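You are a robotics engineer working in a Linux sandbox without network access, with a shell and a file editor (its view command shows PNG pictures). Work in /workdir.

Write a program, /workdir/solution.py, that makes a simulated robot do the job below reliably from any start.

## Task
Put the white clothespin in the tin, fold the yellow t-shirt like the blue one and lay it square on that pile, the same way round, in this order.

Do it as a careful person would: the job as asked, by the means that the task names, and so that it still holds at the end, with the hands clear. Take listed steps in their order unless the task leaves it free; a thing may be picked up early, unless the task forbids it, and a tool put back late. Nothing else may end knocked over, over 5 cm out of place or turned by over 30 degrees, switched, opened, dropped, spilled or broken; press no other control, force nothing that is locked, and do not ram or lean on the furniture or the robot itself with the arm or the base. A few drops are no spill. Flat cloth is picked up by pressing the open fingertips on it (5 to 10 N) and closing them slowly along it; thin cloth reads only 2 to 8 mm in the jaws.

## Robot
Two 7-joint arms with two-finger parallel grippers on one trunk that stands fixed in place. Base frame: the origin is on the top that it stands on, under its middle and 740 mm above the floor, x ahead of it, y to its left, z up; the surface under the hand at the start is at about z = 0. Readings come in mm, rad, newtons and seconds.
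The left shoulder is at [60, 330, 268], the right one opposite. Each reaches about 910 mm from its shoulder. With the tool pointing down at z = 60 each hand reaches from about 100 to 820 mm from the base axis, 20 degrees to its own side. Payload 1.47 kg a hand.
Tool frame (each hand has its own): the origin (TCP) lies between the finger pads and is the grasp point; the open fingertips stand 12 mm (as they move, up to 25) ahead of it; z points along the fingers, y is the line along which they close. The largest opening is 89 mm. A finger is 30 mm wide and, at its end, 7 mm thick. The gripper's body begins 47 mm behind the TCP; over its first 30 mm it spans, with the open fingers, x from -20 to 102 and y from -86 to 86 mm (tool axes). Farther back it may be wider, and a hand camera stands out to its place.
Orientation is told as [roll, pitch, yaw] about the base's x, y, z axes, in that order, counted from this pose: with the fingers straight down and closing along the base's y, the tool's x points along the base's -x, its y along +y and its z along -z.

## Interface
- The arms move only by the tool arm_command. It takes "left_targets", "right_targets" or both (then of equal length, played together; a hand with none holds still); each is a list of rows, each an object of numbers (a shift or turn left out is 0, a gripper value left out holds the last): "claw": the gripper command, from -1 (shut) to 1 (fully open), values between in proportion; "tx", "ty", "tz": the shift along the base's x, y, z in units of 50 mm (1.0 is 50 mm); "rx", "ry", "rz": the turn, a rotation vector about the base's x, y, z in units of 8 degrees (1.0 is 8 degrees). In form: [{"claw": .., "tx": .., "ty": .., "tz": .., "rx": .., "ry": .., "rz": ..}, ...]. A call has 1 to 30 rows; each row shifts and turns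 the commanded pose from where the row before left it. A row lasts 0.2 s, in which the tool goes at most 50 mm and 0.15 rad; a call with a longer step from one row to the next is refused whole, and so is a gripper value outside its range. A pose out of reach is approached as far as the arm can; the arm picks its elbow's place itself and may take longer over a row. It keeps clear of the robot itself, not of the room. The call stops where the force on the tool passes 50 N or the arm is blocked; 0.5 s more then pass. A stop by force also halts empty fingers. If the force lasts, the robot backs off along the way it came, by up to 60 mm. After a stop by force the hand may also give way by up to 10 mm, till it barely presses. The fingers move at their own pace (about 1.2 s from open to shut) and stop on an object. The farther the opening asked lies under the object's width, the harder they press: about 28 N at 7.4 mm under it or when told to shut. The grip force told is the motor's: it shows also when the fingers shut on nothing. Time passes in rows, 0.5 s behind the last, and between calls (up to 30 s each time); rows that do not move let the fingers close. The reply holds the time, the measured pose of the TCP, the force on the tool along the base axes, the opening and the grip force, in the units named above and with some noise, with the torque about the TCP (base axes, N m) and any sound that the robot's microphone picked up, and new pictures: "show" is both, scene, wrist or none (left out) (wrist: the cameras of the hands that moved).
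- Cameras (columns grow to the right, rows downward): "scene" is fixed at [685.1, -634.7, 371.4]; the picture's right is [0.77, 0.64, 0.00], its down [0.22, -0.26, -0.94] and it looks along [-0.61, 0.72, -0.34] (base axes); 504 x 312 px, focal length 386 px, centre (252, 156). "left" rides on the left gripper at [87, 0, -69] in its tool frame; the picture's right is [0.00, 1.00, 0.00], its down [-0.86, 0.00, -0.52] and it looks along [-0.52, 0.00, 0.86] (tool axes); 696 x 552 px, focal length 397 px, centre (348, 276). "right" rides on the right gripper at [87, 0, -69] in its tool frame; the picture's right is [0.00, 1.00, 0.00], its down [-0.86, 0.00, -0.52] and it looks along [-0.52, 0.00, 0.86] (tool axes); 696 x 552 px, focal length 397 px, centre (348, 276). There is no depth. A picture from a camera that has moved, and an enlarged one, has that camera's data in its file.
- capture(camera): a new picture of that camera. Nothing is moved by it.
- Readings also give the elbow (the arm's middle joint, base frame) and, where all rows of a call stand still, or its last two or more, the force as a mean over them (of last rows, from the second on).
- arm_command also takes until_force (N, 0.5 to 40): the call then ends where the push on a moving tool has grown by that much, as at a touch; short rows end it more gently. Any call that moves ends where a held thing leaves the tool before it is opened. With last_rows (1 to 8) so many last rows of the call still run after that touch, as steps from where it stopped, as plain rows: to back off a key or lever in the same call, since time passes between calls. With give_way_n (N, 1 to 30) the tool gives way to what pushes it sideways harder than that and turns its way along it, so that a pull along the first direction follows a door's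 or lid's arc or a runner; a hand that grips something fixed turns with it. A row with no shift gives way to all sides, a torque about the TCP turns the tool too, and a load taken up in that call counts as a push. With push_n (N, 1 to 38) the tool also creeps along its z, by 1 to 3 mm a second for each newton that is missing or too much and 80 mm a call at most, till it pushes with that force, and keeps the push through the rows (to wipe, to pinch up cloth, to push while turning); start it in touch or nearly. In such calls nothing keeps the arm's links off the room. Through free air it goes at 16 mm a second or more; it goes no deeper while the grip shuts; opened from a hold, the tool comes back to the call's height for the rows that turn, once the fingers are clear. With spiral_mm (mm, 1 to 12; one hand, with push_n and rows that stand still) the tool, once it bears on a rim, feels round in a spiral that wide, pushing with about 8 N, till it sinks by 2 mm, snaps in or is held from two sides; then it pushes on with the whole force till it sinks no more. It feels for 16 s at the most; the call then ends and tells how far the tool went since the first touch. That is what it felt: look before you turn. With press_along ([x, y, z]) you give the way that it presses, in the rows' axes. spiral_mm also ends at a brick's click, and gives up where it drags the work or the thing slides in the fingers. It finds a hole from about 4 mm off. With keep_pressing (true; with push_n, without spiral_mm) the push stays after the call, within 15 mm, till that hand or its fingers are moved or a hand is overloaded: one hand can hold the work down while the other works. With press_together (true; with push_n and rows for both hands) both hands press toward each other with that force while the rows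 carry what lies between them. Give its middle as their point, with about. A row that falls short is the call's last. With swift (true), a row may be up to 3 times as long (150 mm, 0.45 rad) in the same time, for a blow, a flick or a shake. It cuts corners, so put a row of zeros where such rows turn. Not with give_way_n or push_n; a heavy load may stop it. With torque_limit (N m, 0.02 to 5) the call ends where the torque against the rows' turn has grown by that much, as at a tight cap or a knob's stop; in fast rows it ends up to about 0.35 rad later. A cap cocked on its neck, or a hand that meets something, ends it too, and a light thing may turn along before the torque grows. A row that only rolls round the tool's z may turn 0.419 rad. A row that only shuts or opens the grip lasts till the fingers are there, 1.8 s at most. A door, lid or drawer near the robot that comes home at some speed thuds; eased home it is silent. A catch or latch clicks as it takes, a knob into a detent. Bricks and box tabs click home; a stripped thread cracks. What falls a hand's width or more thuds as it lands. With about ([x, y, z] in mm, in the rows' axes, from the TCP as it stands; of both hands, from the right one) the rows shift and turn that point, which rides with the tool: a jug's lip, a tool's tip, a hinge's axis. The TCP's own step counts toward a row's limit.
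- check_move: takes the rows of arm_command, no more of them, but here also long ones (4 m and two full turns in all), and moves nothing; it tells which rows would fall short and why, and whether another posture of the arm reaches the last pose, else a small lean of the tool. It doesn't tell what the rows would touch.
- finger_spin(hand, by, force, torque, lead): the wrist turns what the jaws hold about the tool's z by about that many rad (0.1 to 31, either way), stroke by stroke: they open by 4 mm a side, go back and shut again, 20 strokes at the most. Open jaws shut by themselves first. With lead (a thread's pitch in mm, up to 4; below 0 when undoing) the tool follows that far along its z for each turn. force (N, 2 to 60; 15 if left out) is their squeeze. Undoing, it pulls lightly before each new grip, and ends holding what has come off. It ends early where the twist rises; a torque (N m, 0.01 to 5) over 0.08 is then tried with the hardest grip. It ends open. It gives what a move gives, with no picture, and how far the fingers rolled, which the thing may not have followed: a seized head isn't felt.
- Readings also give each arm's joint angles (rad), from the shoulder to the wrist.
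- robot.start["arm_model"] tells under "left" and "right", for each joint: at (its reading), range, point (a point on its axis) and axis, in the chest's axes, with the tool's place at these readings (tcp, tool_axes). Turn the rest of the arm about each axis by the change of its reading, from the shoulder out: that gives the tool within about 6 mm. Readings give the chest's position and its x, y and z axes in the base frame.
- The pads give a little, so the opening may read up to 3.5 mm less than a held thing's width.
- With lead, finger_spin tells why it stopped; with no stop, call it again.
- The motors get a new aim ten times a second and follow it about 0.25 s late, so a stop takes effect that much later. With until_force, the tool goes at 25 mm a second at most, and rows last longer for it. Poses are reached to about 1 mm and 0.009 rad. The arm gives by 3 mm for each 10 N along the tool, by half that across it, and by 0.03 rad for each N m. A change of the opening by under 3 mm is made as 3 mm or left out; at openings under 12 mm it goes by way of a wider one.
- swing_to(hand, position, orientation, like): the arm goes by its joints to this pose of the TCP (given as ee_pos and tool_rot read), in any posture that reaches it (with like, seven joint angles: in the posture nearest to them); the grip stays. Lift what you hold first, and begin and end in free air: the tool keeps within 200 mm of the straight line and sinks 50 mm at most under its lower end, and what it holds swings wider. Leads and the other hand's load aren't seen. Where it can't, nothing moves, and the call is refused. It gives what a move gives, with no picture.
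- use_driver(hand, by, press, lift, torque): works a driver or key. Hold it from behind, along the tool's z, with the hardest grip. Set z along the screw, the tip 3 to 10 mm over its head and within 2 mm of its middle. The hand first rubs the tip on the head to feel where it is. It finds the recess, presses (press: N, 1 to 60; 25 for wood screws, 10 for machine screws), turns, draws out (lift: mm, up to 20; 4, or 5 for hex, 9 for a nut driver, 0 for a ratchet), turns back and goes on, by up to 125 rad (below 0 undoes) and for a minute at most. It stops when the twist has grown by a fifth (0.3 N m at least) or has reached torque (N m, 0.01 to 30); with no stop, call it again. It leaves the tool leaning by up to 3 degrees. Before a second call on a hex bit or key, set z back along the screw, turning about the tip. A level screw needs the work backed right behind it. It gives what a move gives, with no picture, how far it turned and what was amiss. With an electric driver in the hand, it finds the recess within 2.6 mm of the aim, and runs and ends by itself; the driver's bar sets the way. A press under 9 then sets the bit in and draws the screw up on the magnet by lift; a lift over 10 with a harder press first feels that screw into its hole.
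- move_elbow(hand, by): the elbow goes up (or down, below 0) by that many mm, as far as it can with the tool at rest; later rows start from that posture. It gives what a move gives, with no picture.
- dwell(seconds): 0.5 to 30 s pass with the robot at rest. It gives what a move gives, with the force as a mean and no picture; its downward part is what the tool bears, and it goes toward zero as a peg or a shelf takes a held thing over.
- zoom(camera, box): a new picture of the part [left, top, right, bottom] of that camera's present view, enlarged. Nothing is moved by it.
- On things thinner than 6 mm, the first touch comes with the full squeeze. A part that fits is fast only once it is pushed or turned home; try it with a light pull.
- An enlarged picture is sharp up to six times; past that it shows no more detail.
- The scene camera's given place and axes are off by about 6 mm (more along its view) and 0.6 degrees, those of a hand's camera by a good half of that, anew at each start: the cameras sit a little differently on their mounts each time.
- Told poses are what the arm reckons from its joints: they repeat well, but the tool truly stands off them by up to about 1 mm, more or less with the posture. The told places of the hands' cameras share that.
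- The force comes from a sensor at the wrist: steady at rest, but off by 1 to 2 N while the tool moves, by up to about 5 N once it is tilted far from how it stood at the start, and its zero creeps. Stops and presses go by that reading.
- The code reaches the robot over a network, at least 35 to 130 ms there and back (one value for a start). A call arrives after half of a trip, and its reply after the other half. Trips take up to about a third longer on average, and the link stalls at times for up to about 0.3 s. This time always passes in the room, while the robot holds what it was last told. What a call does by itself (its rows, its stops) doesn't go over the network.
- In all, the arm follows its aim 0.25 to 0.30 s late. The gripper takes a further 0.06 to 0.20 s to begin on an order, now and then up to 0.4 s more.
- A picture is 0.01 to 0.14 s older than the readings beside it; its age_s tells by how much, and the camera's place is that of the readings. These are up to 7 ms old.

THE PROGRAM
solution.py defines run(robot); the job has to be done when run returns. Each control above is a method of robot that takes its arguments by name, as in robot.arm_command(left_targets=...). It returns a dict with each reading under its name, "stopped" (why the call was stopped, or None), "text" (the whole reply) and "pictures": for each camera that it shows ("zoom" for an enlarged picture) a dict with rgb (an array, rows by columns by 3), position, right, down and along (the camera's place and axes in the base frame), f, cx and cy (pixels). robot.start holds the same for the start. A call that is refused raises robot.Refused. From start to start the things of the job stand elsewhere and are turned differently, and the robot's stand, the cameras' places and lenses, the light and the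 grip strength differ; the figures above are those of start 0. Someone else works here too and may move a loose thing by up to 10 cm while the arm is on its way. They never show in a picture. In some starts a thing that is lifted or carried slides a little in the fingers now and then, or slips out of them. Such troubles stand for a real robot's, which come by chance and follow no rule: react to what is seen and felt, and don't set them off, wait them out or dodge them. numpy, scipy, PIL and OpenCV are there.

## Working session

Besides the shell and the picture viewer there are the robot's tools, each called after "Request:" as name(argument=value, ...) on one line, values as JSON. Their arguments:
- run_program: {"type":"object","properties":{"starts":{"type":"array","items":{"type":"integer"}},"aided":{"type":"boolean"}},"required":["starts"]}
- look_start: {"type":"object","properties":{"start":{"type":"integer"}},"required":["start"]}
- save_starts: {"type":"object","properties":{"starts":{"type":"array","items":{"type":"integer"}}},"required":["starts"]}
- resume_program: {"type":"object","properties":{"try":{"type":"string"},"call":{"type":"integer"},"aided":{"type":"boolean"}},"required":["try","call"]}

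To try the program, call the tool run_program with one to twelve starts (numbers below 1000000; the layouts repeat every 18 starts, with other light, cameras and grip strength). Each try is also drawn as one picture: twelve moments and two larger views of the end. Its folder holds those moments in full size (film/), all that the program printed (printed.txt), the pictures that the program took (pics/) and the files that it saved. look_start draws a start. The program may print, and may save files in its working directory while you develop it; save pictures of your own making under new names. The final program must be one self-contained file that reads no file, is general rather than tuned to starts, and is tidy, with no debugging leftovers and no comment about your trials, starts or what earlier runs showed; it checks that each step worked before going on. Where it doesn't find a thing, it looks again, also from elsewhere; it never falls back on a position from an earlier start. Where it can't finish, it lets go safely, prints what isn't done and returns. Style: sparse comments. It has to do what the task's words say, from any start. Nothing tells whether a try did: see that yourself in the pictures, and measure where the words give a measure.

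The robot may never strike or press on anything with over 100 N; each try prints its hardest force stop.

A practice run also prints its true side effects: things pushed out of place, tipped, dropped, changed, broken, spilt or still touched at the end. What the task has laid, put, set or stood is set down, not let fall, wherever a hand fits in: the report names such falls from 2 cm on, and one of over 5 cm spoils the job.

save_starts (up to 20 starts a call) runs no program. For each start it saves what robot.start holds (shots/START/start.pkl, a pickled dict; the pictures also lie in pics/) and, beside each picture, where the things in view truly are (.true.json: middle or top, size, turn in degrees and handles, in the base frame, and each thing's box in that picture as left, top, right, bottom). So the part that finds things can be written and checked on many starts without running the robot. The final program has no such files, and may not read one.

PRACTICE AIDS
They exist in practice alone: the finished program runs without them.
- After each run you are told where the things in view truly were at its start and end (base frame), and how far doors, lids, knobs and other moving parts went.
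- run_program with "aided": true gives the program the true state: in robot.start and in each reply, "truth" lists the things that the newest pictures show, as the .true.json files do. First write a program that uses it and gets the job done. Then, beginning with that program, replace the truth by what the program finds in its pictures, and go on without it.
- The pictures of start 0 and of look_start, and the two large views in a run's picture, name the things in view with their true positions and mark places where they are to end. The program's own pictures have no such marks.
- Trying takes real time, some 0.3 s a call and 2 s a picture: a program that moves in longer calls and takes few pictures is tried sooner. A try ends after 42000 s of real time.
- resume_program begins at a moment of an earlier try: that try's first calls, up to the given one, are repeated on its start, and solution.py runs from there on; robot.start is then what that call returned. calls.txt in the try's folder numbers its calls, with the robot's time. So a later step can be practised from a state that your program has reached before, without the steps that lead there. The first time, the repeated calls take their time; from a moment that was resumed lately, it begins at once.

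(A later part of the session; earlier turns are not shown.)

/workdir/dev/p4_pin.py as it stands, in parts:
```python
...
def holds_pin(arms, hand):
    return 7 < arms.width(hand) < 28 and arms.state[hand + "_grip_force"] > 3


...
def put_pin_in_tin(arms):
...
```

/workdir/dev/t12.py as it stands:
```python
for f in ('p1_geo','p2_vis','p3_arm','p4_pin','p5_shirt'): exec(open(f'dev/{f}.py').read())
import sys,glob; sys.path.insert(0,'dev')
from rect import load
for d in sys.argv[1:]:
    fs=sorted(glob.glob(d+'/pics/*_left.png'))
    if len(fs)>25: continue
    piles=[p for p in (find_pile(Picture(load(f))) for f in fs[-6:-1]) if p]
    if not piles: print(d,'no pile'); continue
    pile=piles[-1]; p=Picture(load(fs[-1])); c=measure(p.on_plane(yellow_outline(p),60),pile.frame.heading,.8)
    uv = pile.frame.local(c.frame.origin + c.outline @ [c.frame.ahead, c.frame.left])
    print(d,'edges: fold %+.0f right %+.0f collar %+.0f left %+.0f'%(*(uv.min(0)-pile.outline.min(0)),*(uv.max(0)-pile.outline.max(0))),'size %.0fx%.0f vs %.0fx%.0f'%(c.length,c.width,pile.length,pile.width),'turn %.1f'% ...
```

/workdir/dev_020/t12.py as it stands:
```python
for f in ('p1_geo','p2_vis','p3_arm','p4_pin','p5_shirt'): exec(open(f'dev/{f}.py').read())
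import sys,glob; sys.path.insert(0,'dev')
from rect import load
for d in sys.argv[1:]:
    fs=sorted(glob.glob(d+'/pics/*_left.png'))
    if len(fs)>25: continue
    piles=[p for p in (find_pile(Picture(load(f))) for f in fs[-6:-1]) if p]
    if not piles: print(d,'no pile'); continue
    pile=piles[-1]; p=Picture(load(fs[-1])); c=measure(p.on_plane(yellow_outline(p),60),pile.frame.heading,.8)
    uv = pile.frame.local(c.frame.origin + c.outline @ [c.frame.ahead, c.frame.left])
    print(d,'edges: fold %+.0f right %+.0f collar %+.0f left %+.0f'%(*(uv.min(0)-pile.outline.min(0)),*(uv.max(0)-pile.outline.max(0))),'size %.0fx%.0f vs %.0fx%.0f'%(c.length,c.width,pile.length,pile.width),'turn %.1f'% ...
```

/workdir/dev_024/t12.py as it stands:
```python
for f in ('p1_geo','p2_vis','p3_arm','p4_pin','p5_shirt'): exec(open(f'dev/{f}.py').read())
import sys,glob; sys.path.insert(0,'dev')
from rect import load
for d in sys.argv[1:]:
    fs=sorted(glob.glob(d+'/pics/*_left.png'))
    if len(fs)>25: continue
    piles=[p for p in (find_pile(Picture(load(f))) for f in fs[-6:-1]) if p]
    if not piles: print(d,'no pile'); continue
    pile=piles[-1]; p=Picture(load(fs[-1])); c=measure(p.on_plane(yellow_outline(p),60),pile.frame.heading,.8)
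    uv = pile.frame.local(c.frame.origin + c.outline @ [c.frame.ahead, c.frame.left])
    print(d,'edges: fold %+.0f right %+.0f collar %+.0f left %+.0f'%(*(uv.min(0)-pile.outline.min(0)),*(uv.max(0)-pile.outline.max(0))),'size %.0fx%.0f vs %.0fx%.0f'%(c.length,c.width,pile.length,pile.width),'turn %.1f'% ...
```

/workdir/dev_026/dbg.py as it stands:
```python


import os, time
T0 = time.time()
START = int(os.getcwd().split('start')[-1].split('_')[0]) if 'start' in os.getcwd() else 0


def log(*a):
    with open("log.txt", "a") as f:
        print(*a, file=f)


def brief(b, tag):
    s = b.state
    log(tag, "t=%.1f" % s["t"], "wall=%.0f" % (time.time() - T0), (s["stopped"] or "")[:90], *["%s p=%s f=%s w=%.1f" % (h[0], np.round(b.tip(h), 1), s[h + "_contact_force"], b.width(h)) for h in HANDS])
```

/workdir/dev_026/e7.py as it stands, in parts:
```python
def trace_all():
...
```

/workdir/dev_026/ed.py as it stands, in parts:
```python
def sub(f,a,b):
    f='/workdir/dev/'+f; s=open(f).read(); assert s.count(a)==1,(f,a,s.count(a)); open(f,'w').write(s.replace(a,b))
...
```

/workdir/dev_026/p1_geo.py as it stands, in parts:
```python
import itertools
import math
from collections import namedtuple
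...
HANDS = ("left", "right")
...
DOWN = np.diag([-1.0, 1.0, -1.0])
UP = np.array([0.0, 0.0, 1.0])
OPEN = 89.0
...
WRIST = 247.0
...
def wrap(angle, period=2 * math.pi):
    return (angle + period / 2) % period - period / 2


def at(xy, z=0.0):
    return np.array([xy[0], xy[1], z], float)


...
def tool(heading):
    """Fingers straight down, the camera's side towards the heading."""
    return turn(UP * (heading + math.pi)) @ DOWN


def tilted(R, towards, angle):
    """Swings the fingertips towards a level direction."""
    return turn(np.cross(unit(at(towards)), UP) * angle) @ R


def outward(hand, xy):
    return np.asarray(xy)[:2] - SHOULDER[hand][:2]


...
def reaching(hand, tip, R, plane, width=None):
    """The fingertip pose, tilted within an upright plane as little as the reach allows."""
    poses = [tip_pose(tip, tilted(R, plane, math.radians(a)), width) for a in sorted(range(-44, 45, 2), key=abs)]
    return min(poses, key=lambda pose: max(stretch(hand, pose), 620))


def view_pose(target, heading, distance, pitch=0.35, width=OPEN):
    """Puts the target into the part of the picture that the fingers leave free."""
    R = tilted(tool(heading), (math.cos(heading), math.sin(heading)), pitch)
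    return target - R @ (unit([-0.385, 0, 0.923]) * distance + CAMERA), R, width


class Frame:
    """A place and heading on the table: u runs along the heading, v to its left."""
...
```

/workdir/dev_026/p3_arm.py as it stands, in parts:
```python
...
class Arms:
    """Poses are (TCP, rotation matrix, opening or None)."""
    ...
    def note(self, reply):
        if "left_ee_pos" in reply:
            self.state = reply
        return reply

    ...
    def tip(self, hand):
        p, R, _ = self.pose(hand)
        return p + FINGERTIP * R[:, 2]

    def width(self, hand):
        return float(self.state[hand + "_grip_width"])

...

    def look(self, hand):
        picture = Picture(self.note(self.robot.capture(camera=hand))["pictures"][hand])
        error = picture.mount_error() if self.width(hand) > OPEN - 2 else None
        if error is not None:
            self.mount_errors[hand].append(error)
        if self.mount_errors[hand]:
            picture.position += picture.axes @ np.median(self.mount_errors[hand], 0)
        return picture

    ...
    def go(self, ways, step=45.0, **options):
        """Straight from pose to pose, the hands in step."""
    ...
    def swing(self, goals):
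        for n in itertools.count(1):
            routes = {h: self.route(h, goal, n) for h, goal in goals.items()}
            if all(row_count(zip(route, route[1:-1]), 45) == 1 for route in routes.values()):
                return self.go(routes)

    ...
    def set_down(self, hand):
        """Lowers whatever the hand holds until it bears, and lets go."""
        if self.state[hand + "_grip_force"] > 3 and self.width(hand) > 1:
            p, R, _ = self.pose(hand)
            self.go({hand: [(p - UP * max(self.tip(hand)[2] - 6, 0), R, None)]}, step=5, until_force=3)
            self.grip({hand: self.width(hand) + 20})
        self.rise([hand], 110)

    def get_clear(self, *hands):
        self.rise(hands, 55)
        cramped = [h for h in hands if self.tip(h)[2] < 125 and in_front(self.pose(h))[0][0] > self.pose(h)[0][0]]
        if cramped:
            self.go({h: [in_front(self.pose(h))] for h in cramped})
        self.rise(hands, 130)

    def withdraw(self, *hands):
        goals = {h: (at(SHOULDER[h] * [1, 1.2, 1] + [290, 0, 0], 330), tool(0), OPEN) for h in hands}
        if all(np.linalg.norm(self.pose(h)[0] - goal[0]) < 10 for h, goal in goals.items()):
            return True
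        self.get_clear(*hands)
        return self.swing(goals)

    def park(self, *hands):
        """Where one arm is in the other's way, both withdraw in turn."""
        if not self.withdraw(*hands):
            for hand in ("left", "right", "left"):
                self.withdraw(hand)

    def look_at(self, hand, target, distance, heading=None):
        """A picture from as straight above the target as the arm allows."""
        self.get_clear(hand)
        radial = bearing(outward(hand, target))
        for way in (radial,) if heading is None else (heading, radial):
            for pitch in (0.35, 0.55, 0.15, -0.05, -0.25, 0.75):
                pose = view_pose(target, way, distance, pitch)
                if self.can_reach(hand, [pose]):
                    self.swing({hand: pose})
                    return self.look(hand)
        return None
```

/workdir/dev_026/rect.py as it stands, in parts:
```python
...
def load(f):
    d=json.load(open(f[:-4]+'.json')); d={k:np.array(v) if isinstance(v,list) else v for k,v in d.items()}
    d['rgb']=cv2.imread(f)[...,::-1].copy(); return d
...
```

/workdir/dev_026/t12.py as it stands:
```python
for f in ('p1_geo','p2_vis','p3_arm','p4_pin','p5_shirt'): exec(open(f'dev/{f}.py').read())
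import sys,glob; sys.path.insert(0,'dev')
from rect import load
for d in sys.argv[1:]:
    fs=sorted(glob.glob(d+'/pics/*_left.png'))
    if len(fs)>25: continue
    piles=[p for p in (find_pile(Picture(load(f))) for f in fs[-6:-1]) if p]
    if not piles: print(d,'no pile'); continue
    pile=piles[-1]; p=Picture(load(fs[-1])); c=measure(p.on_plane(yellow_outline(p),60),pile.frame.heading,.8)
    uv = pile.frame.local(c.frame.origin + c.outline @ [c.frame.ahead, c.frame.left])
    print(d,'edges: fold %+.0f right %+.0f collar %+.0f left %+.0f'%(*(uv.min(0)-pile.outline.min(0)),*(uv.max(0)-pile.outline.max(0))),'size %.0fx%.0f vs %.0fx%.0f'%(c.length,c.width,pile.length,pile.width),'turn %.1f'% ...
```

```bash
cd /workdir; cp solution.py dev/solution_027.py; tail -22 runs/027_start222/calls.txt | tr '\n' ';'; echo; ls runs/027_start222/pics/*.png | xargs -n1 basename | tr '\n' ' '; echo; OK=$(ls -d runs/027* | grep -v 222); python3 dev/t12.py $OK | cut -c10-; python3 dev/t17.py $OK | tail -14 | head -13
```

```text
38 53.5 s capture;39 57.0 s arm_command;40 57.1 s capture;41 60.4 s arm_command;42 60.6 s check_move;43 62.2 s arm_command;44 62.4 s capture;45 65.7 s arm_command;46 65.9 s capture;47 69.3 s arm_command;48 69.5 s check_move;49 72.5 s arm_command;50 72.7 s capture;51 72.8 s check_move;52 73.0 s check_move;53 74.8 s arm_command;54 75.0 s capture;55 79.7 s arm_command;56 84.2 s arm_command;57 88.7 s arm_command;58 89.5 s arm_command;59 94.0 s arm_command;
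000_left.png 000_right.png 000_scene.png 003_left.png 004_right.png 011_left.png 016_left.png 021_left.png 032_left.png 047_left.png 049_left.png 054_left.png 057_left.png 062_left.png 066_left.png 
start216 edges: fold +0 right -9 collar +8 left +13 size 221x177 vs 213x173 turn 2.2 fill 0.83
start218 edges: fold -9 right -5 collar +6 left +4 size 227x173 vs 213x173 turn -2.6 fill 0.85
start220 edges: fold -1 right -2 collar +8 left +7 size 221x172 vs 213x173 turn 1.6 fill 0.86
start223 edges: fold -0 right -13 collar +12 left +15 size 228x186 vs 218x176 turn 2.2 fill 0.82
start225 edges: fold -1 right +5 collar +14 left +19 size 232x172 vs 220x177 turn 3.8 fill 0.85
start228 edges: fold -2 right -0 collar +9 left +15 size 228x176 vs 218x176 turn 1.3 fill 0.84
start229 edges: fold -9 right +0 collar +4 left +5 size 232x180 vs 219x177 turn -1.9 fill 0.90
start230 edges: fold -9 right -6 collar +5 left +7 size 228x178 vs 214x174 turn -0.2 fill 0.87
start231 edges: fold -10 right -14 collar +2 left +1 size 229x180 vs 218x177 turn -2.5 fill 0.87
start233 edges: fold -5 right +2 collar +4 left +7 size 221x165 vs 213x172 turn 0.3 fill 0.87
start246 edges: fold -4 right -2 collar +12 left +22 size 227x178 vs 214x173 turn 4.4 fill 0.82
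start218     L2  pile 173 strip 157 160 163 160 163 164  packet 166 171 180  final 164 175 185  max 187 vs 177
start220     L4  pile 173 strip 152 157 158 157 161 163  packet 162 169 182  final 161 175 185  max 187 vs 178
start229     L13 pile 177 strip 161 160 165 165 167 168  packet 169 176 189  final 171 181 184  max 187 vs 182
start230     L14 pile 174 strip 155 157 161 161 165 163  packet 164 182 192  final 168 179 188  max 191 vs 178
start225     L9  pile 177 strip 157 160 163 158 160 161  packet 163 175 195  final 165 174 193  max 197 vs 182
start228     L12 pile 176 strip 158 161 162 159 163 164  packet 166 174 187  final 167 177 194  max 197 vs 181
start231     L15 pile 177 strip 161 161 167 166 168 169  packet 171 181 194  final 174 179 195  max 197 vs 182
start216     L0  pile 173 strip 154 156 158 157 160 160  packet 163 168 183  final 161 179 196  max 199 vs 178
start246     L12 pile 173 strip 154 158 161 165 167 165  packet 164 177 194  final 163 181 199  max 202 vs 178
start223     L7  pile 176 strip 157 162 163 165 169 168  packet 166 184 203  final 169 188 209  max 209 vs 181
[175. 156. 159. 162. 161. 164. 164. 165. 175. 189. 166. 178. 192. 194.
 179.] [1.9 2.7 2.1 2.6 3.4 3.2 3.  2.7 5.5 7.3 4.3 5.  7.9 7.6 2.1]
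[0.36 0.06 0.46 0.15 0.4  0.43 0.33 0.16 0.58 0.79 0.28 0.75 0.99 1.
```

View /workdir/runs/027_start222/film.png

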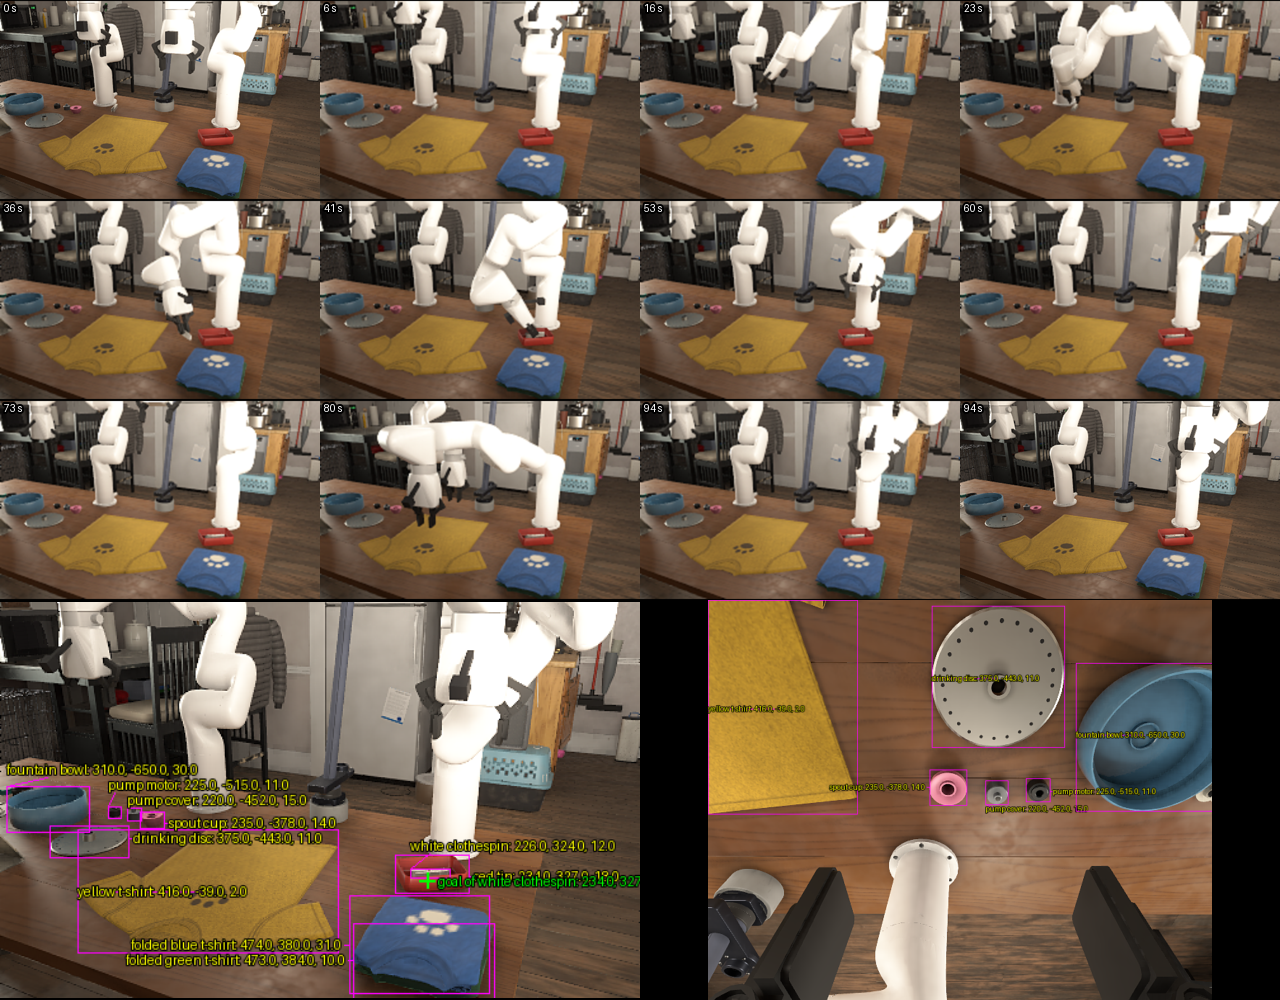

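```bash
cd /workdir; cat > dev/e13run.py <<'E'


def run(robot):
    arms = Arms(robot)
    def why(t): return ' || '.join(l for l in t.split('\n') if 'short' in l or 'blocked' in l)[:420]
    def show(tag, ok=None):
        s = arms.state
        log(tag, ok, 't', s['t'], s.get('stopped'), why(s.get('text', '')))
        for h in HANDS: log('     ', h, arms.tip(h).round().tolist(), s[h + '_joint angles'], s[h + '_elbow'])
    frame = Frame((186, -67.5), math.radians(7))
    spots = {"right": frame(22, 74), "left": frame(410, 78)}
    poses = {h: reaching(h, at(xy, 4), tool(frame.heading), -frame.left, 32) for h, xy in spots.items()}
    hovers = {h: (p + UP * 110, R, w) for h, (p, R, w) in poses.items()}
    show('start')
    show('swing', arms.swing(hovers))
    arms.park(*HANDS); show('parked')
    show('swing', arms.swing(hovers))
    arms.park(*HANDS); show('parked')
    r = arms.note(robot.move_elbow(hand='left', by=300)); show('elbow up'); log(r['text'][:300])
    show('swing', arms.swing(hovers))
    arms.park(*HANDS); show('parked')
    for h, like in (('left', [1.072, -0.473, -0.417, 2.178, -0.188, 1.405, -2.412]), ('right', [1.377, -0.592, -0.792, 2.105, -0.41, 1.485, -2.426])):
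        try:
            r = arms.note(robot.swing_to(hand=h, position=arms.state[h + '_ee_pos'], orientation=arms.state[h + '_tool_rot'], like=like)); show('swing_to ' + h); log(r['text'][:200])
        except robot.Refused as e: log('refused', e)
    show('swing', arms.swing(hovers))
    arms.park(*HANDS); show('parked')
    log('END')
E
cat dev/p1_geo.py dev/p2_vis.py dev/p3_arm.py dev/p4_pin.py dev/p5_shirt.py dev/dbg.py dev/e13run.py > solution.py; OK=$(ls -d runs/027* | grep -v 222 | sed 's/runs.//'); python3 dev/pre.py -1 $OK
```

```text
(no output)
```

Request:
resume_program(try="027_start222", call=54)

```text
start 222: the program ran to its end; ended at 113 s after 11 calls; force stops 0; side effects: none; picture: runs/028_start222/film.png
truly, at the start (base frame, mm): white clothespin middle [116.0, -228.0, 8.0], turned 18.0 degrees; yellow t-shirt middle [416.0, -39.0, 2.0], its own corners (two of the hem, then the upper outer ends) [[166.0, 98.0, 2.0], [206.0, -233.0, 2.0], [561.0, -276.0, 3.0], [499.0, 225.0, 3.0]], the middle of its top edge [617.0, -15.0, 2.0], 100% lying open; folded blue t-shirt middle [474.0, 380.0, 31.0], turned -88.0 degrees; folded green t-shirt middle [473.0, 384.0, 10.0], turned -91.0 degrees; red tin middle [234.0, 327.0, 18.0], turned -57.0 degrees; spout cup middle [235.0, -378.0, 14.0], turned -90.0 degrees
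truly, at the end (base frame, mm): white clothespin middle [226.0, 324.0, 12.0], turned -57.0 degrees; tin top [234.0, 327.0, 4.0], turned -57.0 degrees; yellow t-shirt middle [416.0, -39.0, 2.0], its own corners (two of the hem, then the upper outer ends) [[166.0, 98.0, 2.0], [206.0, -233.0, 2.0], [561.0, -276.0, 3.0], [499.0, 225.0, 3.0]], the middle of its top edge [617.0, -15.0, 2.0], 100% lying open; folded blue t-shirt middle [474.0, 380.0, 31.0], turned -88.0 degrees; drinking disc middle [375.0, -443.0, 11.0], turned -90.0 degrees; spout cup middle [235.0, -378.0, 14.0], turned -90.0 degrees; pink clothespin middle [250.0, 350.0, 12.0], turned -54.0 degrees; folded green t-shirt middle [473.0, 384.0, 10.0], turned -91.0 degrees; pump cover middle [220.0, -452.0, 15.0], turned -90.0 degrees; red tin middle [234.0, 327.0, 18.0], turned -57.0 degrees; pump motor middle [225.0, -515.0, 11.0], turned -90.0 degrees; fountain bowl middle [310.0, -650.0, 30.0], turned -90.0 degrees
```

```bash
cd /workdir; cp dev/solution_027.py solution.py; cut -c1-520 runs/028_start222/log.txt
```

```text
start None t 75.0 None 
      left [292.0, -23.0, 430.0] [1.963, 0.318, -0.951, 1.164, 2.922, -1.52, -2.086] [53.0, 202.0, 537.1]
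      right [350.0, -397.0, 305.0] [0.119, -0.644, -0.248, 2.297, -0.141, 1.473, -0.065] [-72.8, -358.9, 533.1]
swing False t 79.3 None left hand out of reach, approached as far as the arm can: row 12 (row 12: the arm is stretched; short by 17.0 mm and 0.017 rad)
      left [549.0, 38.0, 152.0] [0.487, 1.152, 0.436, 0.419, 2.704, -1.55, -2.377] [303.1, 176.1, 344.0]
      right [272.0, -18.0, 130.0] [0.515, -0.229, 0.452, 2.482, 0.126, 0.874, 0.766] [31.1, -320.0, 564.1]
parked None t 83.8 None 
      left [349.0, 395.0, 306.0] [-1.752, 0.511, 2.023, 1.895, 2.684, -1.496, -2.779] [84.0, 460.2, 534.9]
      right [349.0, -396.0, 305.0] [0.115, -0.648, -0.243, 2.297, -0.141, 1.477, -0.07] [-74.0, -358.0, 531.9]
swing False t 88.2 None left hand out of reach, approached as far as the arm can: row 12 (row 12: joint 6 at its end (1 is at the shoulder); short by 6.0 mm and 0.0 rad)
      left [575.0, 105.0, 133.0] [0.272, 1.255, 1.009, 0.421, 2.204, -1.641, -2.412] [324.8, 209.8, 333.0]
      right [271.0, -19.0, 130.0] [0.496, -0.232, 0.471, 2.484, 0.133, 0.876, 0.759] [29.1, -319.9, 564.0]
parked None t 92.7 None 
      left [350.0, 396.0, 305.0] [-1.698, 0.574, 2.03, 1.908, 2.632, -1.518, -2.704] [89.0, 474.1, 526.9]
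      right [351.0, -396.0, 305.0] [0.11, -0.635, -0.239, 2.292, -0.138, 1.478, -0.075] [-70.9, -356.9, 534.0]
elbow up None t 93.9 None 
      left [350.0, 396.0, 306.0] [-1.993, 0.312, 2.058, 1.874, 2.862, -1.421, -3.009] [74.9, 409.7, 554.0]
      right [351.0, -397.0, 305.0] [0.11, -0.635, -0.239, 2.292, -0.138, 1.478, -0.075] [-70.9, -356.9, 534.0]
t: 93.9
left_ee_pos: [349.8, 396.1, 330.9]
left_tool_rot: [0.0, 0.002, -3.136]
left_contact_force: [0.0, 0.0, -0.1]
left_wrist_torque: [0.01, 0.0, 0.0]
left_grip_width: 88.4
left_grip_force: 0.0
left_joint angles: [-1.993, 0.312, 2.058, 1.874, 2.862, -1.421, -3.009]
left_elbow: [74.9, 409.7, 554.0]

swing False t 98.3 None left hand out of reach, approached as far as the arm can: row 12 (row 12: joint 6 at its end (1 is at the shoulder); short by 8.0 mm and 0.0 rad)
      left [574.0, 108.0, 133.0] [0.239, 1.232, 1.019, 0.496, 2.204, -1.627, -2.375] [327.1, 219.0, 339.1]
      right [272.0, -18.0, 130.0] [0.497, -0.237, 0.471, 2.487, 0.136, 0.867, 0.761] [27.9, -319.9, 564.2]
parked None t 102.7 None 
      left [350.0, 396.0, 305.0] [-1.688, 0.588, 2.03, 1.909, 2.623, -1.522, -2.697] [90.0, 477.7, 525.0]
      right [351.0, -397.0, 305.0] [0.089, -0.642, -0.223, 2.299, -0.134, 1.47, -0.075] [-72.8, -354.0, 533.2]
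refused it found no way there; nothing moved
swing_to right None t 104.5 None 
      left [351.0, 396.0, 305.0] [-1.686, 0.588, 2.028, 1.908, 2.621, -1.524, -2.697] [90.0, 477.7, 525.0]
      right [351.0, -397.0, 305.0] [-0.653, -0.663, 0.297, 2.3, 0.185, 1.475, -0.431] [-41.9, -231.9, 530.0]
t: 104.5
left_ee_pos: [350.6, 396.1, 329.7]
left_tool_rot: [0.003, 0.002, -3.142]
left_contact_force: [0.1, 0.1, -0.1]
left_wrist_torque: [-0.01, 0.02, -0.01]
left_grip_width: 88.9
left_grip_force: 0.
swing False t 108.5 None left hand out of reach, approached as far as the arm can: row 12 (row 12: joint 6 at its end (1 is at the shoulder); short by 7.0 mm and 0.0 rad)
      left [574.0, 108.0, 133.0] [0.23, 1.243, 1.08, 0.504, 2.147, -1.637, -2.358] [327.2, 220.0, 338.9]
      right [271.0, -19.0, 130.0] [-0.309, -0.607, 1.203, 2.443, 0.658, 1.056, 0.346] [-70.1, -237.1, 519.0]
parked None t 112.9 None 
      left [350.0, 395.0, 305.0] [-1.717, 0.548, 2.019, 1.901, 2.658, -1.508, -2.742] [87.1, 468.8, 530.2]
      right [350.0, -396.0, 305.0] [-0.635, -0.656, 0.284, 2.297, 0.178, 1.482, -0.426] [-43.0, -236.1, 531.1]
END
```

View /workdir/out/b.png

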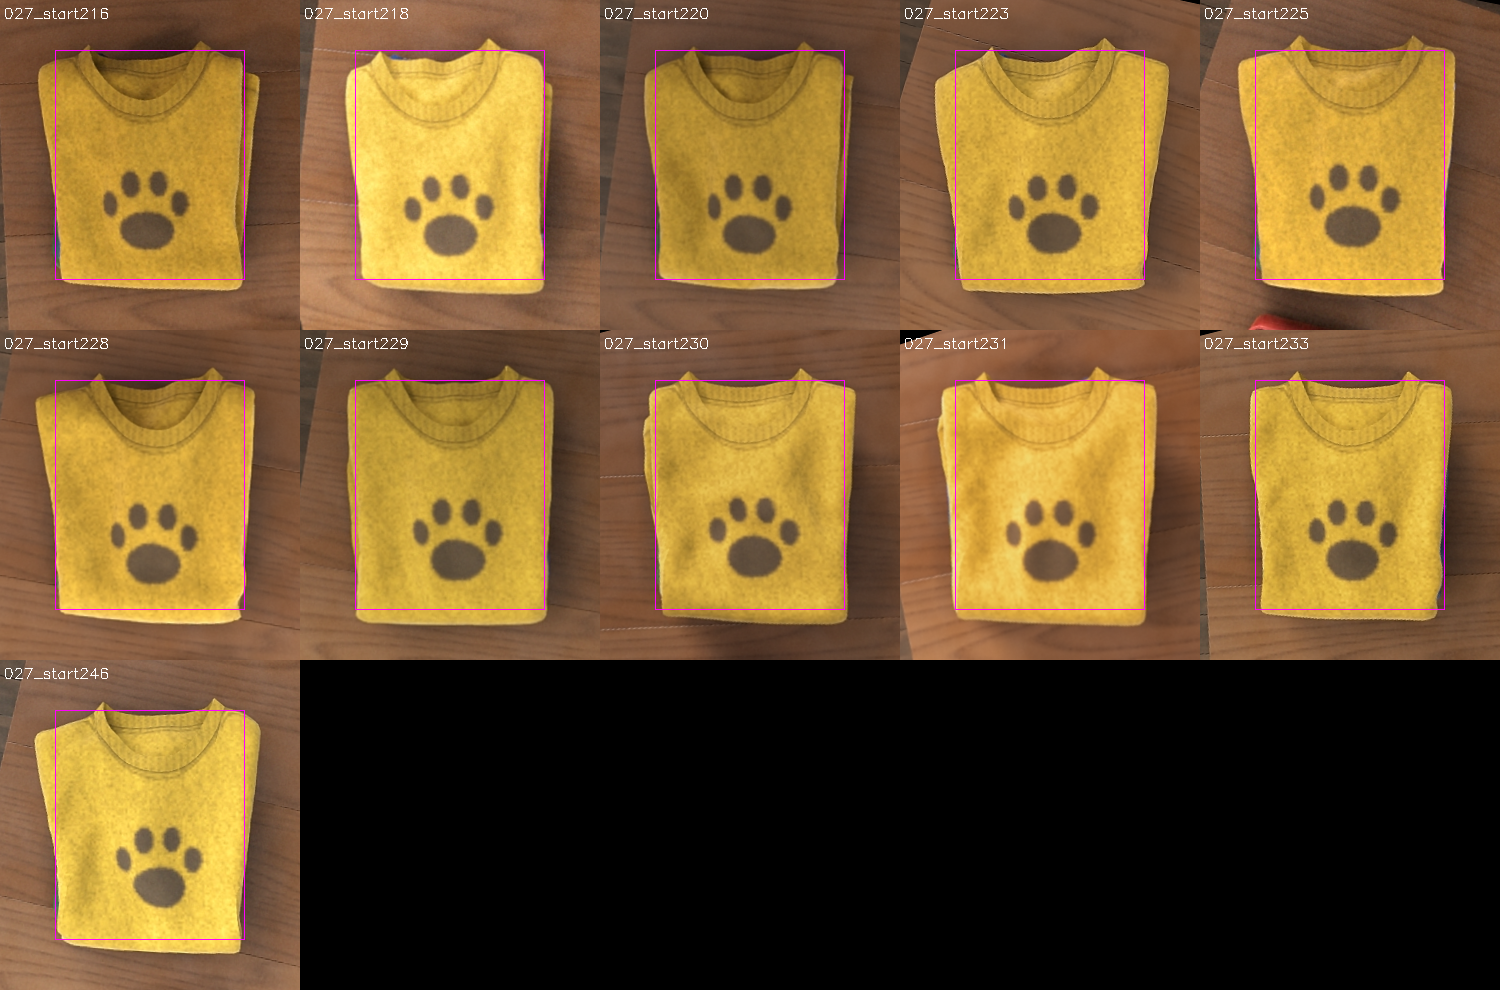

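```bash
cd /workdir; python3 - <<'E'
import pickle
s=pickle.load(open('shots/1000/start.pkl','rb')); m=s['arm_model']['left']
J=m['joints'] if isinstance(m,dict) and 'joints' in m else m
print([j['range'] for j in (J if isinstance(J,list) else [v for v in J.values() if isinstance(v,dict)])])
E
cat > dev/e14run.py <<'E'


def run(robot):
    arms = Arms(robot)
    def why(t): return ' || '.join(l for l in t.split('\n') if 'short' in l or 'blocked' in l)[:220]
    def show(tag, ok=None, h='left'):
        s = arms.state
        log(tag, ok, 't', s['t'], s.get('stopped'), why(s.get('text', '')), arms.tip(h).round().tolist(), s[h + '_joint angles'], s[h + '_elbow'])
    def flip(hand, tilt, end):
        p, R, _ = arms.pose(hand)
        def pose(a):
            level = tilted(R, outward(hand, p), a)
            return p + WRIST * (level[:, 2] - R[:, 2]), level, OPEN
        show('level %s' % tilt, arms.go({hand: [pose(tilt / 2), pose(tilt)]}), hand)
        q = arms.state[hand + "_joint angles"]
        like = [*q[:4], wrap(q[4] + math.pi), -q[5], wrap(q[6] + math.pi)]
        P, G, _ = pose(end)
        try:
            arms.note(robot.swing_to(hand=hand, position=P.tolist(), orientation=Rotation.from_matrix(G @ DOWN).as_euler('xyz').tolist(), like=like)); show('  swing_to %s' % end, None, hand)
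        except robot.Refused as e: log('  refused', end, e)
        show('  back', arms.go({hand: [pose(end / 2), pose(0)]}), hand)
    frame = Frame((186, -67.5), math.radians(7))
    spots = {"right": frame(22, 74), "left": frame(410, 78)}
    poses = {h: reaching(h, at(xy, 4), tool(frame.heading), -frame.left, 32) for h, xy in spots.items()}
    hovers = {h: (p + UP * 110, R, w) for h, (p, R, w) in poses.items()}
    arms.park(*HANDS); show('parked')
    for tilt, end in ((1.1, 1.1), (1.1, 1.1), (1.1, 0.7), (1.1, 0.7), (0.8, 0.8), (0.8, 0.8), (1.1, 0.7)):
        flip('left', tilt, end)
        if arms.state['left_joint angles'][5] > 0:
            show('HOVER', arms.swing(hovers)); arms.park(*HANDS); show('parked')
    for tilt, end in ((1.1, 0.7), (1.1, 0.7)):
        flip('right', tilt, end)
    log('END')
E
cat dev/p1_geo.py dev/p2_vis.py dev/p3_arm.py dev/p4_pin.py dev/p5_shirt.py dev/dbg.py dev/e14run.py > solution.py
```

```text
[]
```

Request:
resume_program(try="027_start222", call=54)

```text
start 222: the program ran to its end; ended at 202 s after 44 calls; force stops 0; side effects: none; picture: runs/029_start222/film.png
truly, at the start (base frame, mm): white clothespin middle [116.0, -228.0, 8.0], turned 18.0 degrees; yellow t-shirt middle [416.0, -39.0, 2.0], its own corners (two of the hem, then the upper outer ends) [[166.0, 98.0, 2.0], [206.0, -233.0, 2.0], [561.0, -276.0, 3.0], [499.0, 225.0, 3.0]], the middle of its top edge [617.0, -15.0, 2.0], 100% lying open; folded blue t-shirt middle [474.0, 380.0, 31.0], turned -88.0 degrees; folded green t-shirt middle [473.0, 384.0, 10.0], turned -91.0 degrees; red tin middle [234.0, 327.0, 18.0], turned -57.0 degrees; spout cup middle [235.0, -378.0, 14.0], turned -90.0 degrees
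truly, at the end (base frame, mm): white clothespin middle [226.0, 324.0, 12.0], turned -57.0 degrees; tin top [234.0, 327.0, 4.0], turned -57.0 degrees; yellow t-shirt middle [416.0, -39.0, 2.0], its own corners (two of the hem, then the upper outer ends) [[166.0, 98.0, 2.0], [206.0, -233.0, 2.0], [561.0, -276.0, 3.0], [499.0, 225.0, 3.0]], the middle of its top edge [617.0, -15.0, 2.0], 100% lying open; folded blue t-shirt middle [474.0, 380.0, 31.0], turned -88.0 degrees; drinking disc middle [375.0, -443.0, 11.0], turned -90.0 degrees; spout cup middle [235.0, -378.0, 14.0], turned -90.0 degrees; pink clothespin middle [250.0, 350.0, 12.0], turned -54.0 degrees; folded green t-shirt middle [473.0, 384.0, 10.0], turned -91.0 degrees; red tin middle [234.0, 327.0, 18.0], turned -57.0 degrees; pump cover middle [220.0, -452.0, 15.0], turned -90.0 degrees; pump motor middle [225.0, -515.0, 11.0], turned -90.0 degrees; fountain bowl middle [310.0, -650.0, 30.0], turned -90.0 degrees
```

```bash
cd /workdir; cp dev/solution_027.py solution.py; cut -c1-300 runs/029_start222/log.txt
```

```text
parked None t 78.5 None  [350.0, 397.0, 305.0] [1.515, -0.661, -1.1, 1.916, 2.566, -1.566, -2.623] [98.0, 494.0, 513.9]
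level 1.1 True t 80.8 None  [587.0, 451.0, 454.0] [1.246, -0.536, -0.874, 1.925, 1.864, -0.798, -2.334] [60.0, 457.1, 536.9]
  swing_to 1.1 None t 85.4 None  [586.0, 451.0, 452.0] [0.942, -0.857, -0.871, 2.251, -1.412, 0.67, 0.707] [-25.0, 514.9, 484.9]
  back True t 87.9 None  [349.0, 397.0, 305.0] [0.915, -0.941, -0.686, 2.258, -0.543, 1.679, 0.391] [-43.2, 518.9, 474.2]
HOVER True t 92.2 None  [584.0, 60.0, 114.0] [2.892, -0.709, -2.194, 1.616, -0.616, 1.147, 0.979] [278.2, 342.0, 470.1]
parked None t 98.6 None  [350.0, 395.0, 306.0] [2.183, 0.74, -2.648, 2.283, 0.328, 1.538, -0.588] [-13.9, 182.0, 515.7]
level 1.1 True t 100.9 None  [586.0, 449.0, 455.0] [2.342, 0.538, -2.594, 2.313, 0.888, 0.264, -0.892] [2.1, 231.0, 543.1]
  swing_to 1.1 None t 105.3 None  [586.0, 449.0, 454.0] [1.939, 0.321, -2.51, 1.859, -2.295, -0.578, 2.166] [69.9, 270.0, 559.1]
  back True t 107.6 None  [350.0, 395.0, 306.0] [1.445, 0.394, -2.04, 1.885, -2.786, -1.443, 2.48] [117.7, 245.9, 548.1]
level 1.1 True t 109.9 None  [585.0, 449.0, 456.0] [1.819, 0.356, -2.438, 1.864, -2.213, -0.616, 2.115] [77.0, 258.9, 557.1]
  swing_to 0.7 None t 114.8 None  [520.0, 434.0, 372.0] [1.899, 0.845, -2.407, 2.334, 0.944, 0.915, -0.88] [31.0, 135.9, 491.8]
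  back True t 116.7 None  [350.0, 396.0, 306.0] [1.892, 0.876, -2.501, 2.267, 0.478, 1.627, -0.763] [27.0, 132.1, 488.3]
HOVER True t 121.7 None  [584.0, 59.0, 114.0] [1.215, 0.723, -0.97, 1.614, 0.641, 1.155, 0.213] [176.2, 143.1, 468.0]
parked None t 127.7 None  [350.0, 397.0, 305.0] [2.152, 0.75, -2.632, 2.283, 0.342, 1.543, -0.611] [-9.8, 177.0, 513.9]
level 1.1 True t 130.0 None  [586.0, 450.0, 456.0] [2.311, 0.546, -2.571, 2.307, 0.925, 0.279, -0.923] [3.9, 226.2, 541.0]
  swing_to 0.7 None t 134.5 None  [520.0, 436.0, 369.0] [1.412, 0.471, -2.154, 1.845, -2.32, -0.998, 2.211] [119.9, 231.0, 542.0]
  back True t 136.6 None  [351.0, 397.0, 307.0] [1.276, 0.531, -2.014, 1.89, -2.669, -1.506, 2.311] [143.1, 220.0, 531.9]
level 0.8 True t 138.4 None  [541.0, 440.0, 388.0] [1.426, 0.469, -2.173, 1.841, -2.253, -0.932, 2.176] [118.1, 231.0, 542.9]
  swing_to 0.8 None t 143.3 None  [541.0, 440.0, 389.0] [1.766, 0.899, -2.337, 2.299, 1.114, 0.925, -0.986] [56.8, 120.1, 479.2]
  back True t 145.2 None  [351.0, 396.0, 306.0] [1.773, 0.948, -2.452, 2.255, 0.543, 1.677, -0.846] [50.1, 112.9, 471.8]
HOVER True t 150.3 None  [583.0, 60.0, 114.0] [1.215, 0.714, -0.967, 1.625, 0.641, 1.147, 0.201] [174.9, 144.0, 470.2]
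parked None t 156.3 None  [350.0, 396.0, 305.0] [2.171, 0.745, -2.641, 2.285, 0.333, 1.538, -0.593] [-12.2, 180.0, 515.1]
level 0.8 True t 158.2 None  [541.0, 439.0, 388.0] [2.204, 0.654, -2.555, 2.349, 0.717, 0.635, -0.731] [-2.0, 196.9, 527.1]
  swing_to 0.8 None t 163.2 None  [540.0, 439.0, 387.0] [1.73, 0.318, -2.295, 1.813, -2.529, -0.813, 2.396] [90.0, 265.9, 557.0]
  back True t 165.1 None  [350.0, 396.0, 306.0] [1.443, 0.394, -2.035, 1.885, -2.791, -1.44, 2.48] [118.0, 246.1, 547.9]
level 1.1 True t 167.6 None  [585.0, 449.0, 455.0] [1.824, 0.36, -2.442, 1.873, -2.206, -0.609, 2.108] [76.1, 258.1, 555.9]
  swing_to 0.7 None t 172.0 None  [520.0, 434.0, 370.0] [1.894, 0.845, -2.4, 2.332, 0.937, 0.915, -0.88] [31.9, 134.8, 492.1]
  back True t 173.8 None  [350.0, 395.0, 307.0] [1.887, 0.887, -2.499, 2.271, 0.487, 1.625, -0.768] [28.0, 128.9, 485.9]
HOVER True t 178.7 None  [584.0, 60.0, 114.0] [1.204, 0.717, -0.96, 1.613, 0.635, 1.157, 0.209] [177.0, 144.0, 468.9]
parked None t 185.0 None  [350.0, 396.0, 305.0] [2.159, 0.75, -2.632, 2.288, 0.342, 1.538, -0.606] [-11.1, 177.0, 513.0]
level 1.1 True t 187.3 None  [586.0, -450.0, 454.0] [-0.007, -0.476, -0.232, 2.368, -0.407, 0.152, 0.093] [-29.0, -341.0, 552.0]
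  swing_to 0.7 None t 191.9 None  [521.0, -436.0, 370.0] [0.768, -0.237, -0.771, 1.787, 2.766, -0.85, -3.04] [62.0, -379.0, 561.8]
  back True t 193.8 None  [349.0, -397.0, 306.0] [1.389, -0.532, -1.103, 1.908, 2.667, -1.496, -2.759] [83.0, -465.0, 533.0]
level 1.1 True t 196.1 None  [584.0, -451.0, 456.0] [1.061, -0.445, -0.791, 1.908, 2.018, -0.695, -2.414] [46.9, -429.1, 548.0]
  swing_to 0.7 None t 200.1 None  [519.0, -436.0, 371.0] [0.63, -0.756, -0.654, 2.356, -0.803, 0.806, 0.346] [-58.9, -456.0, 510.0]
  back True t 202.0 None  [349.0, -396.0, 306.0] [0.649, -0.81, -0.564, 2.286, -0.405, 1.569, 0.232] [-68.2, -461.8, 502.2]
END
```

```bash
cd /workdir; python3 - <<'E'
import sys
sys.path.insert(0,'dev')
from ed import *
sub('p1_geo.py',"import itertools\n","import contextlib\nimport itertools\n")
f='p3_arm.py'
sub(f,"    def look(self, hand):",'''    def holding(self, hand):
        return self.state[hand + "_grip_force"] > 3 and self.width(hand) > 1

    def turned_over(self, hand):
        return self.state[hand + "_joint angles"][5] < 0

    def look(self, hand):''')
sub(f,'''        if self.state[hand + "_grip_force"] > 3 and self.width(hand) > 1:\n            p, R''','''        if self.holding(hand):\n            p, R''')
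sub(f,'''    def park(self, *hands):''','''    def turn_wrist_back(self, hand):
        """A wrist that has turned over loses reach; it is righted with the hand held out."""
        p, R, _ = self.pose(hand)
        held_out = tilted(R, outward(hand, p), 1.0)
        self.go({hand: [(p + WRIST * (held_out[:, 2] - R[:, 2]), held_out, None)]})
        q = self.state[hand + "_joint angles"]
        with contextlib.suppress(self.robot.Refused):
            self.note(self.robot.swing_to(hand=hand, position=self.state[hand + "_ee_pos"],
                                          orientation=self.state[hand + "_tool_rot"],
                                          like=[*q[:4], wrap(q[4] + math.pi), abs(q[5]), wrap(q[6] + math.pi)]))
        self.go({hand: [(p, R, None)]})

    def park(self, *hands):''')
sub(f,'''                self.withdraw(hand)

''','''                self.withdraw(hand)
        for hand in filter(self.turned_over, hands):
            self.turn_wrist_back(hand)

''')
sub(f,'''        self.get_clear(hand)
        radial =''','''        width = None if self.holding(hand) else OPEN
        if width and self.turned_over(hand):
            self.park(hand)
        self.get_clear(hand)
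        radial =''')
sub(f,"pose = view_pose(target, way, distance, pitch)","pose = view_pose(target, way, distance, pitch, width)")
sub('p4_pin.py','''    return 7 < arms.width(hand) < 28 and arms.state[hand + "_grip_force"] > 3''','''    return arms.holding(hand) and 7 < arms.width(hand) < 28''')
E
sh dev/mkfinal.sh; awk 'length>120' solution.py; python3 dev/mock.py 0; cp solution.py dev/solution_030.py
cat > dev/e15run.py <<'E'


def run(robot):
    trace_all()
    arms = Arms(robot)
    mode = (START // 18) % 2
    ft, ct, n = find_tin, carry_to_tin, [0]
    def find_tin2(picture):
        if mode == 0 and n[0] == 0 and any(holds_pin(arms, h) for h in HANDS):
            n[0] = 1; log('FORCED second look'); return None
        return ft(picture)
    def carry2(*a):
        if mode == 1 and n[0] == 0:
            n[0] = 1; log('FORCED lay aside'); return
        return ct(*a)
    globals().update(find_tin=find_tin2, carry_to_tin=carry2)
    try:
        put_pin_in_tin(arms)
        log('DONE', [arms.state[h + '_joint angles'][5] for h in HANDS])
        arms.park(*HANDS)
    except Failure as e:
        log('FAIL', e)
E
cat dev/p1_geo.py dev/p2_vis.py dev/p3_arm.py dev/p4_pin.py dev/dbg.py dev/e7.py dev/e15run.py > solution.py; python3 -c "print([(n,n%18,(n//18)%2) for n in (258,254,270,277)])"
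```

```text
t 149 stage 4 pin [ 0. -8.] packet [0. 1.] 0.1
[(258, 6, 0), (254, 2, 0), (270, 0, 1), (277, 7, 1)]
```

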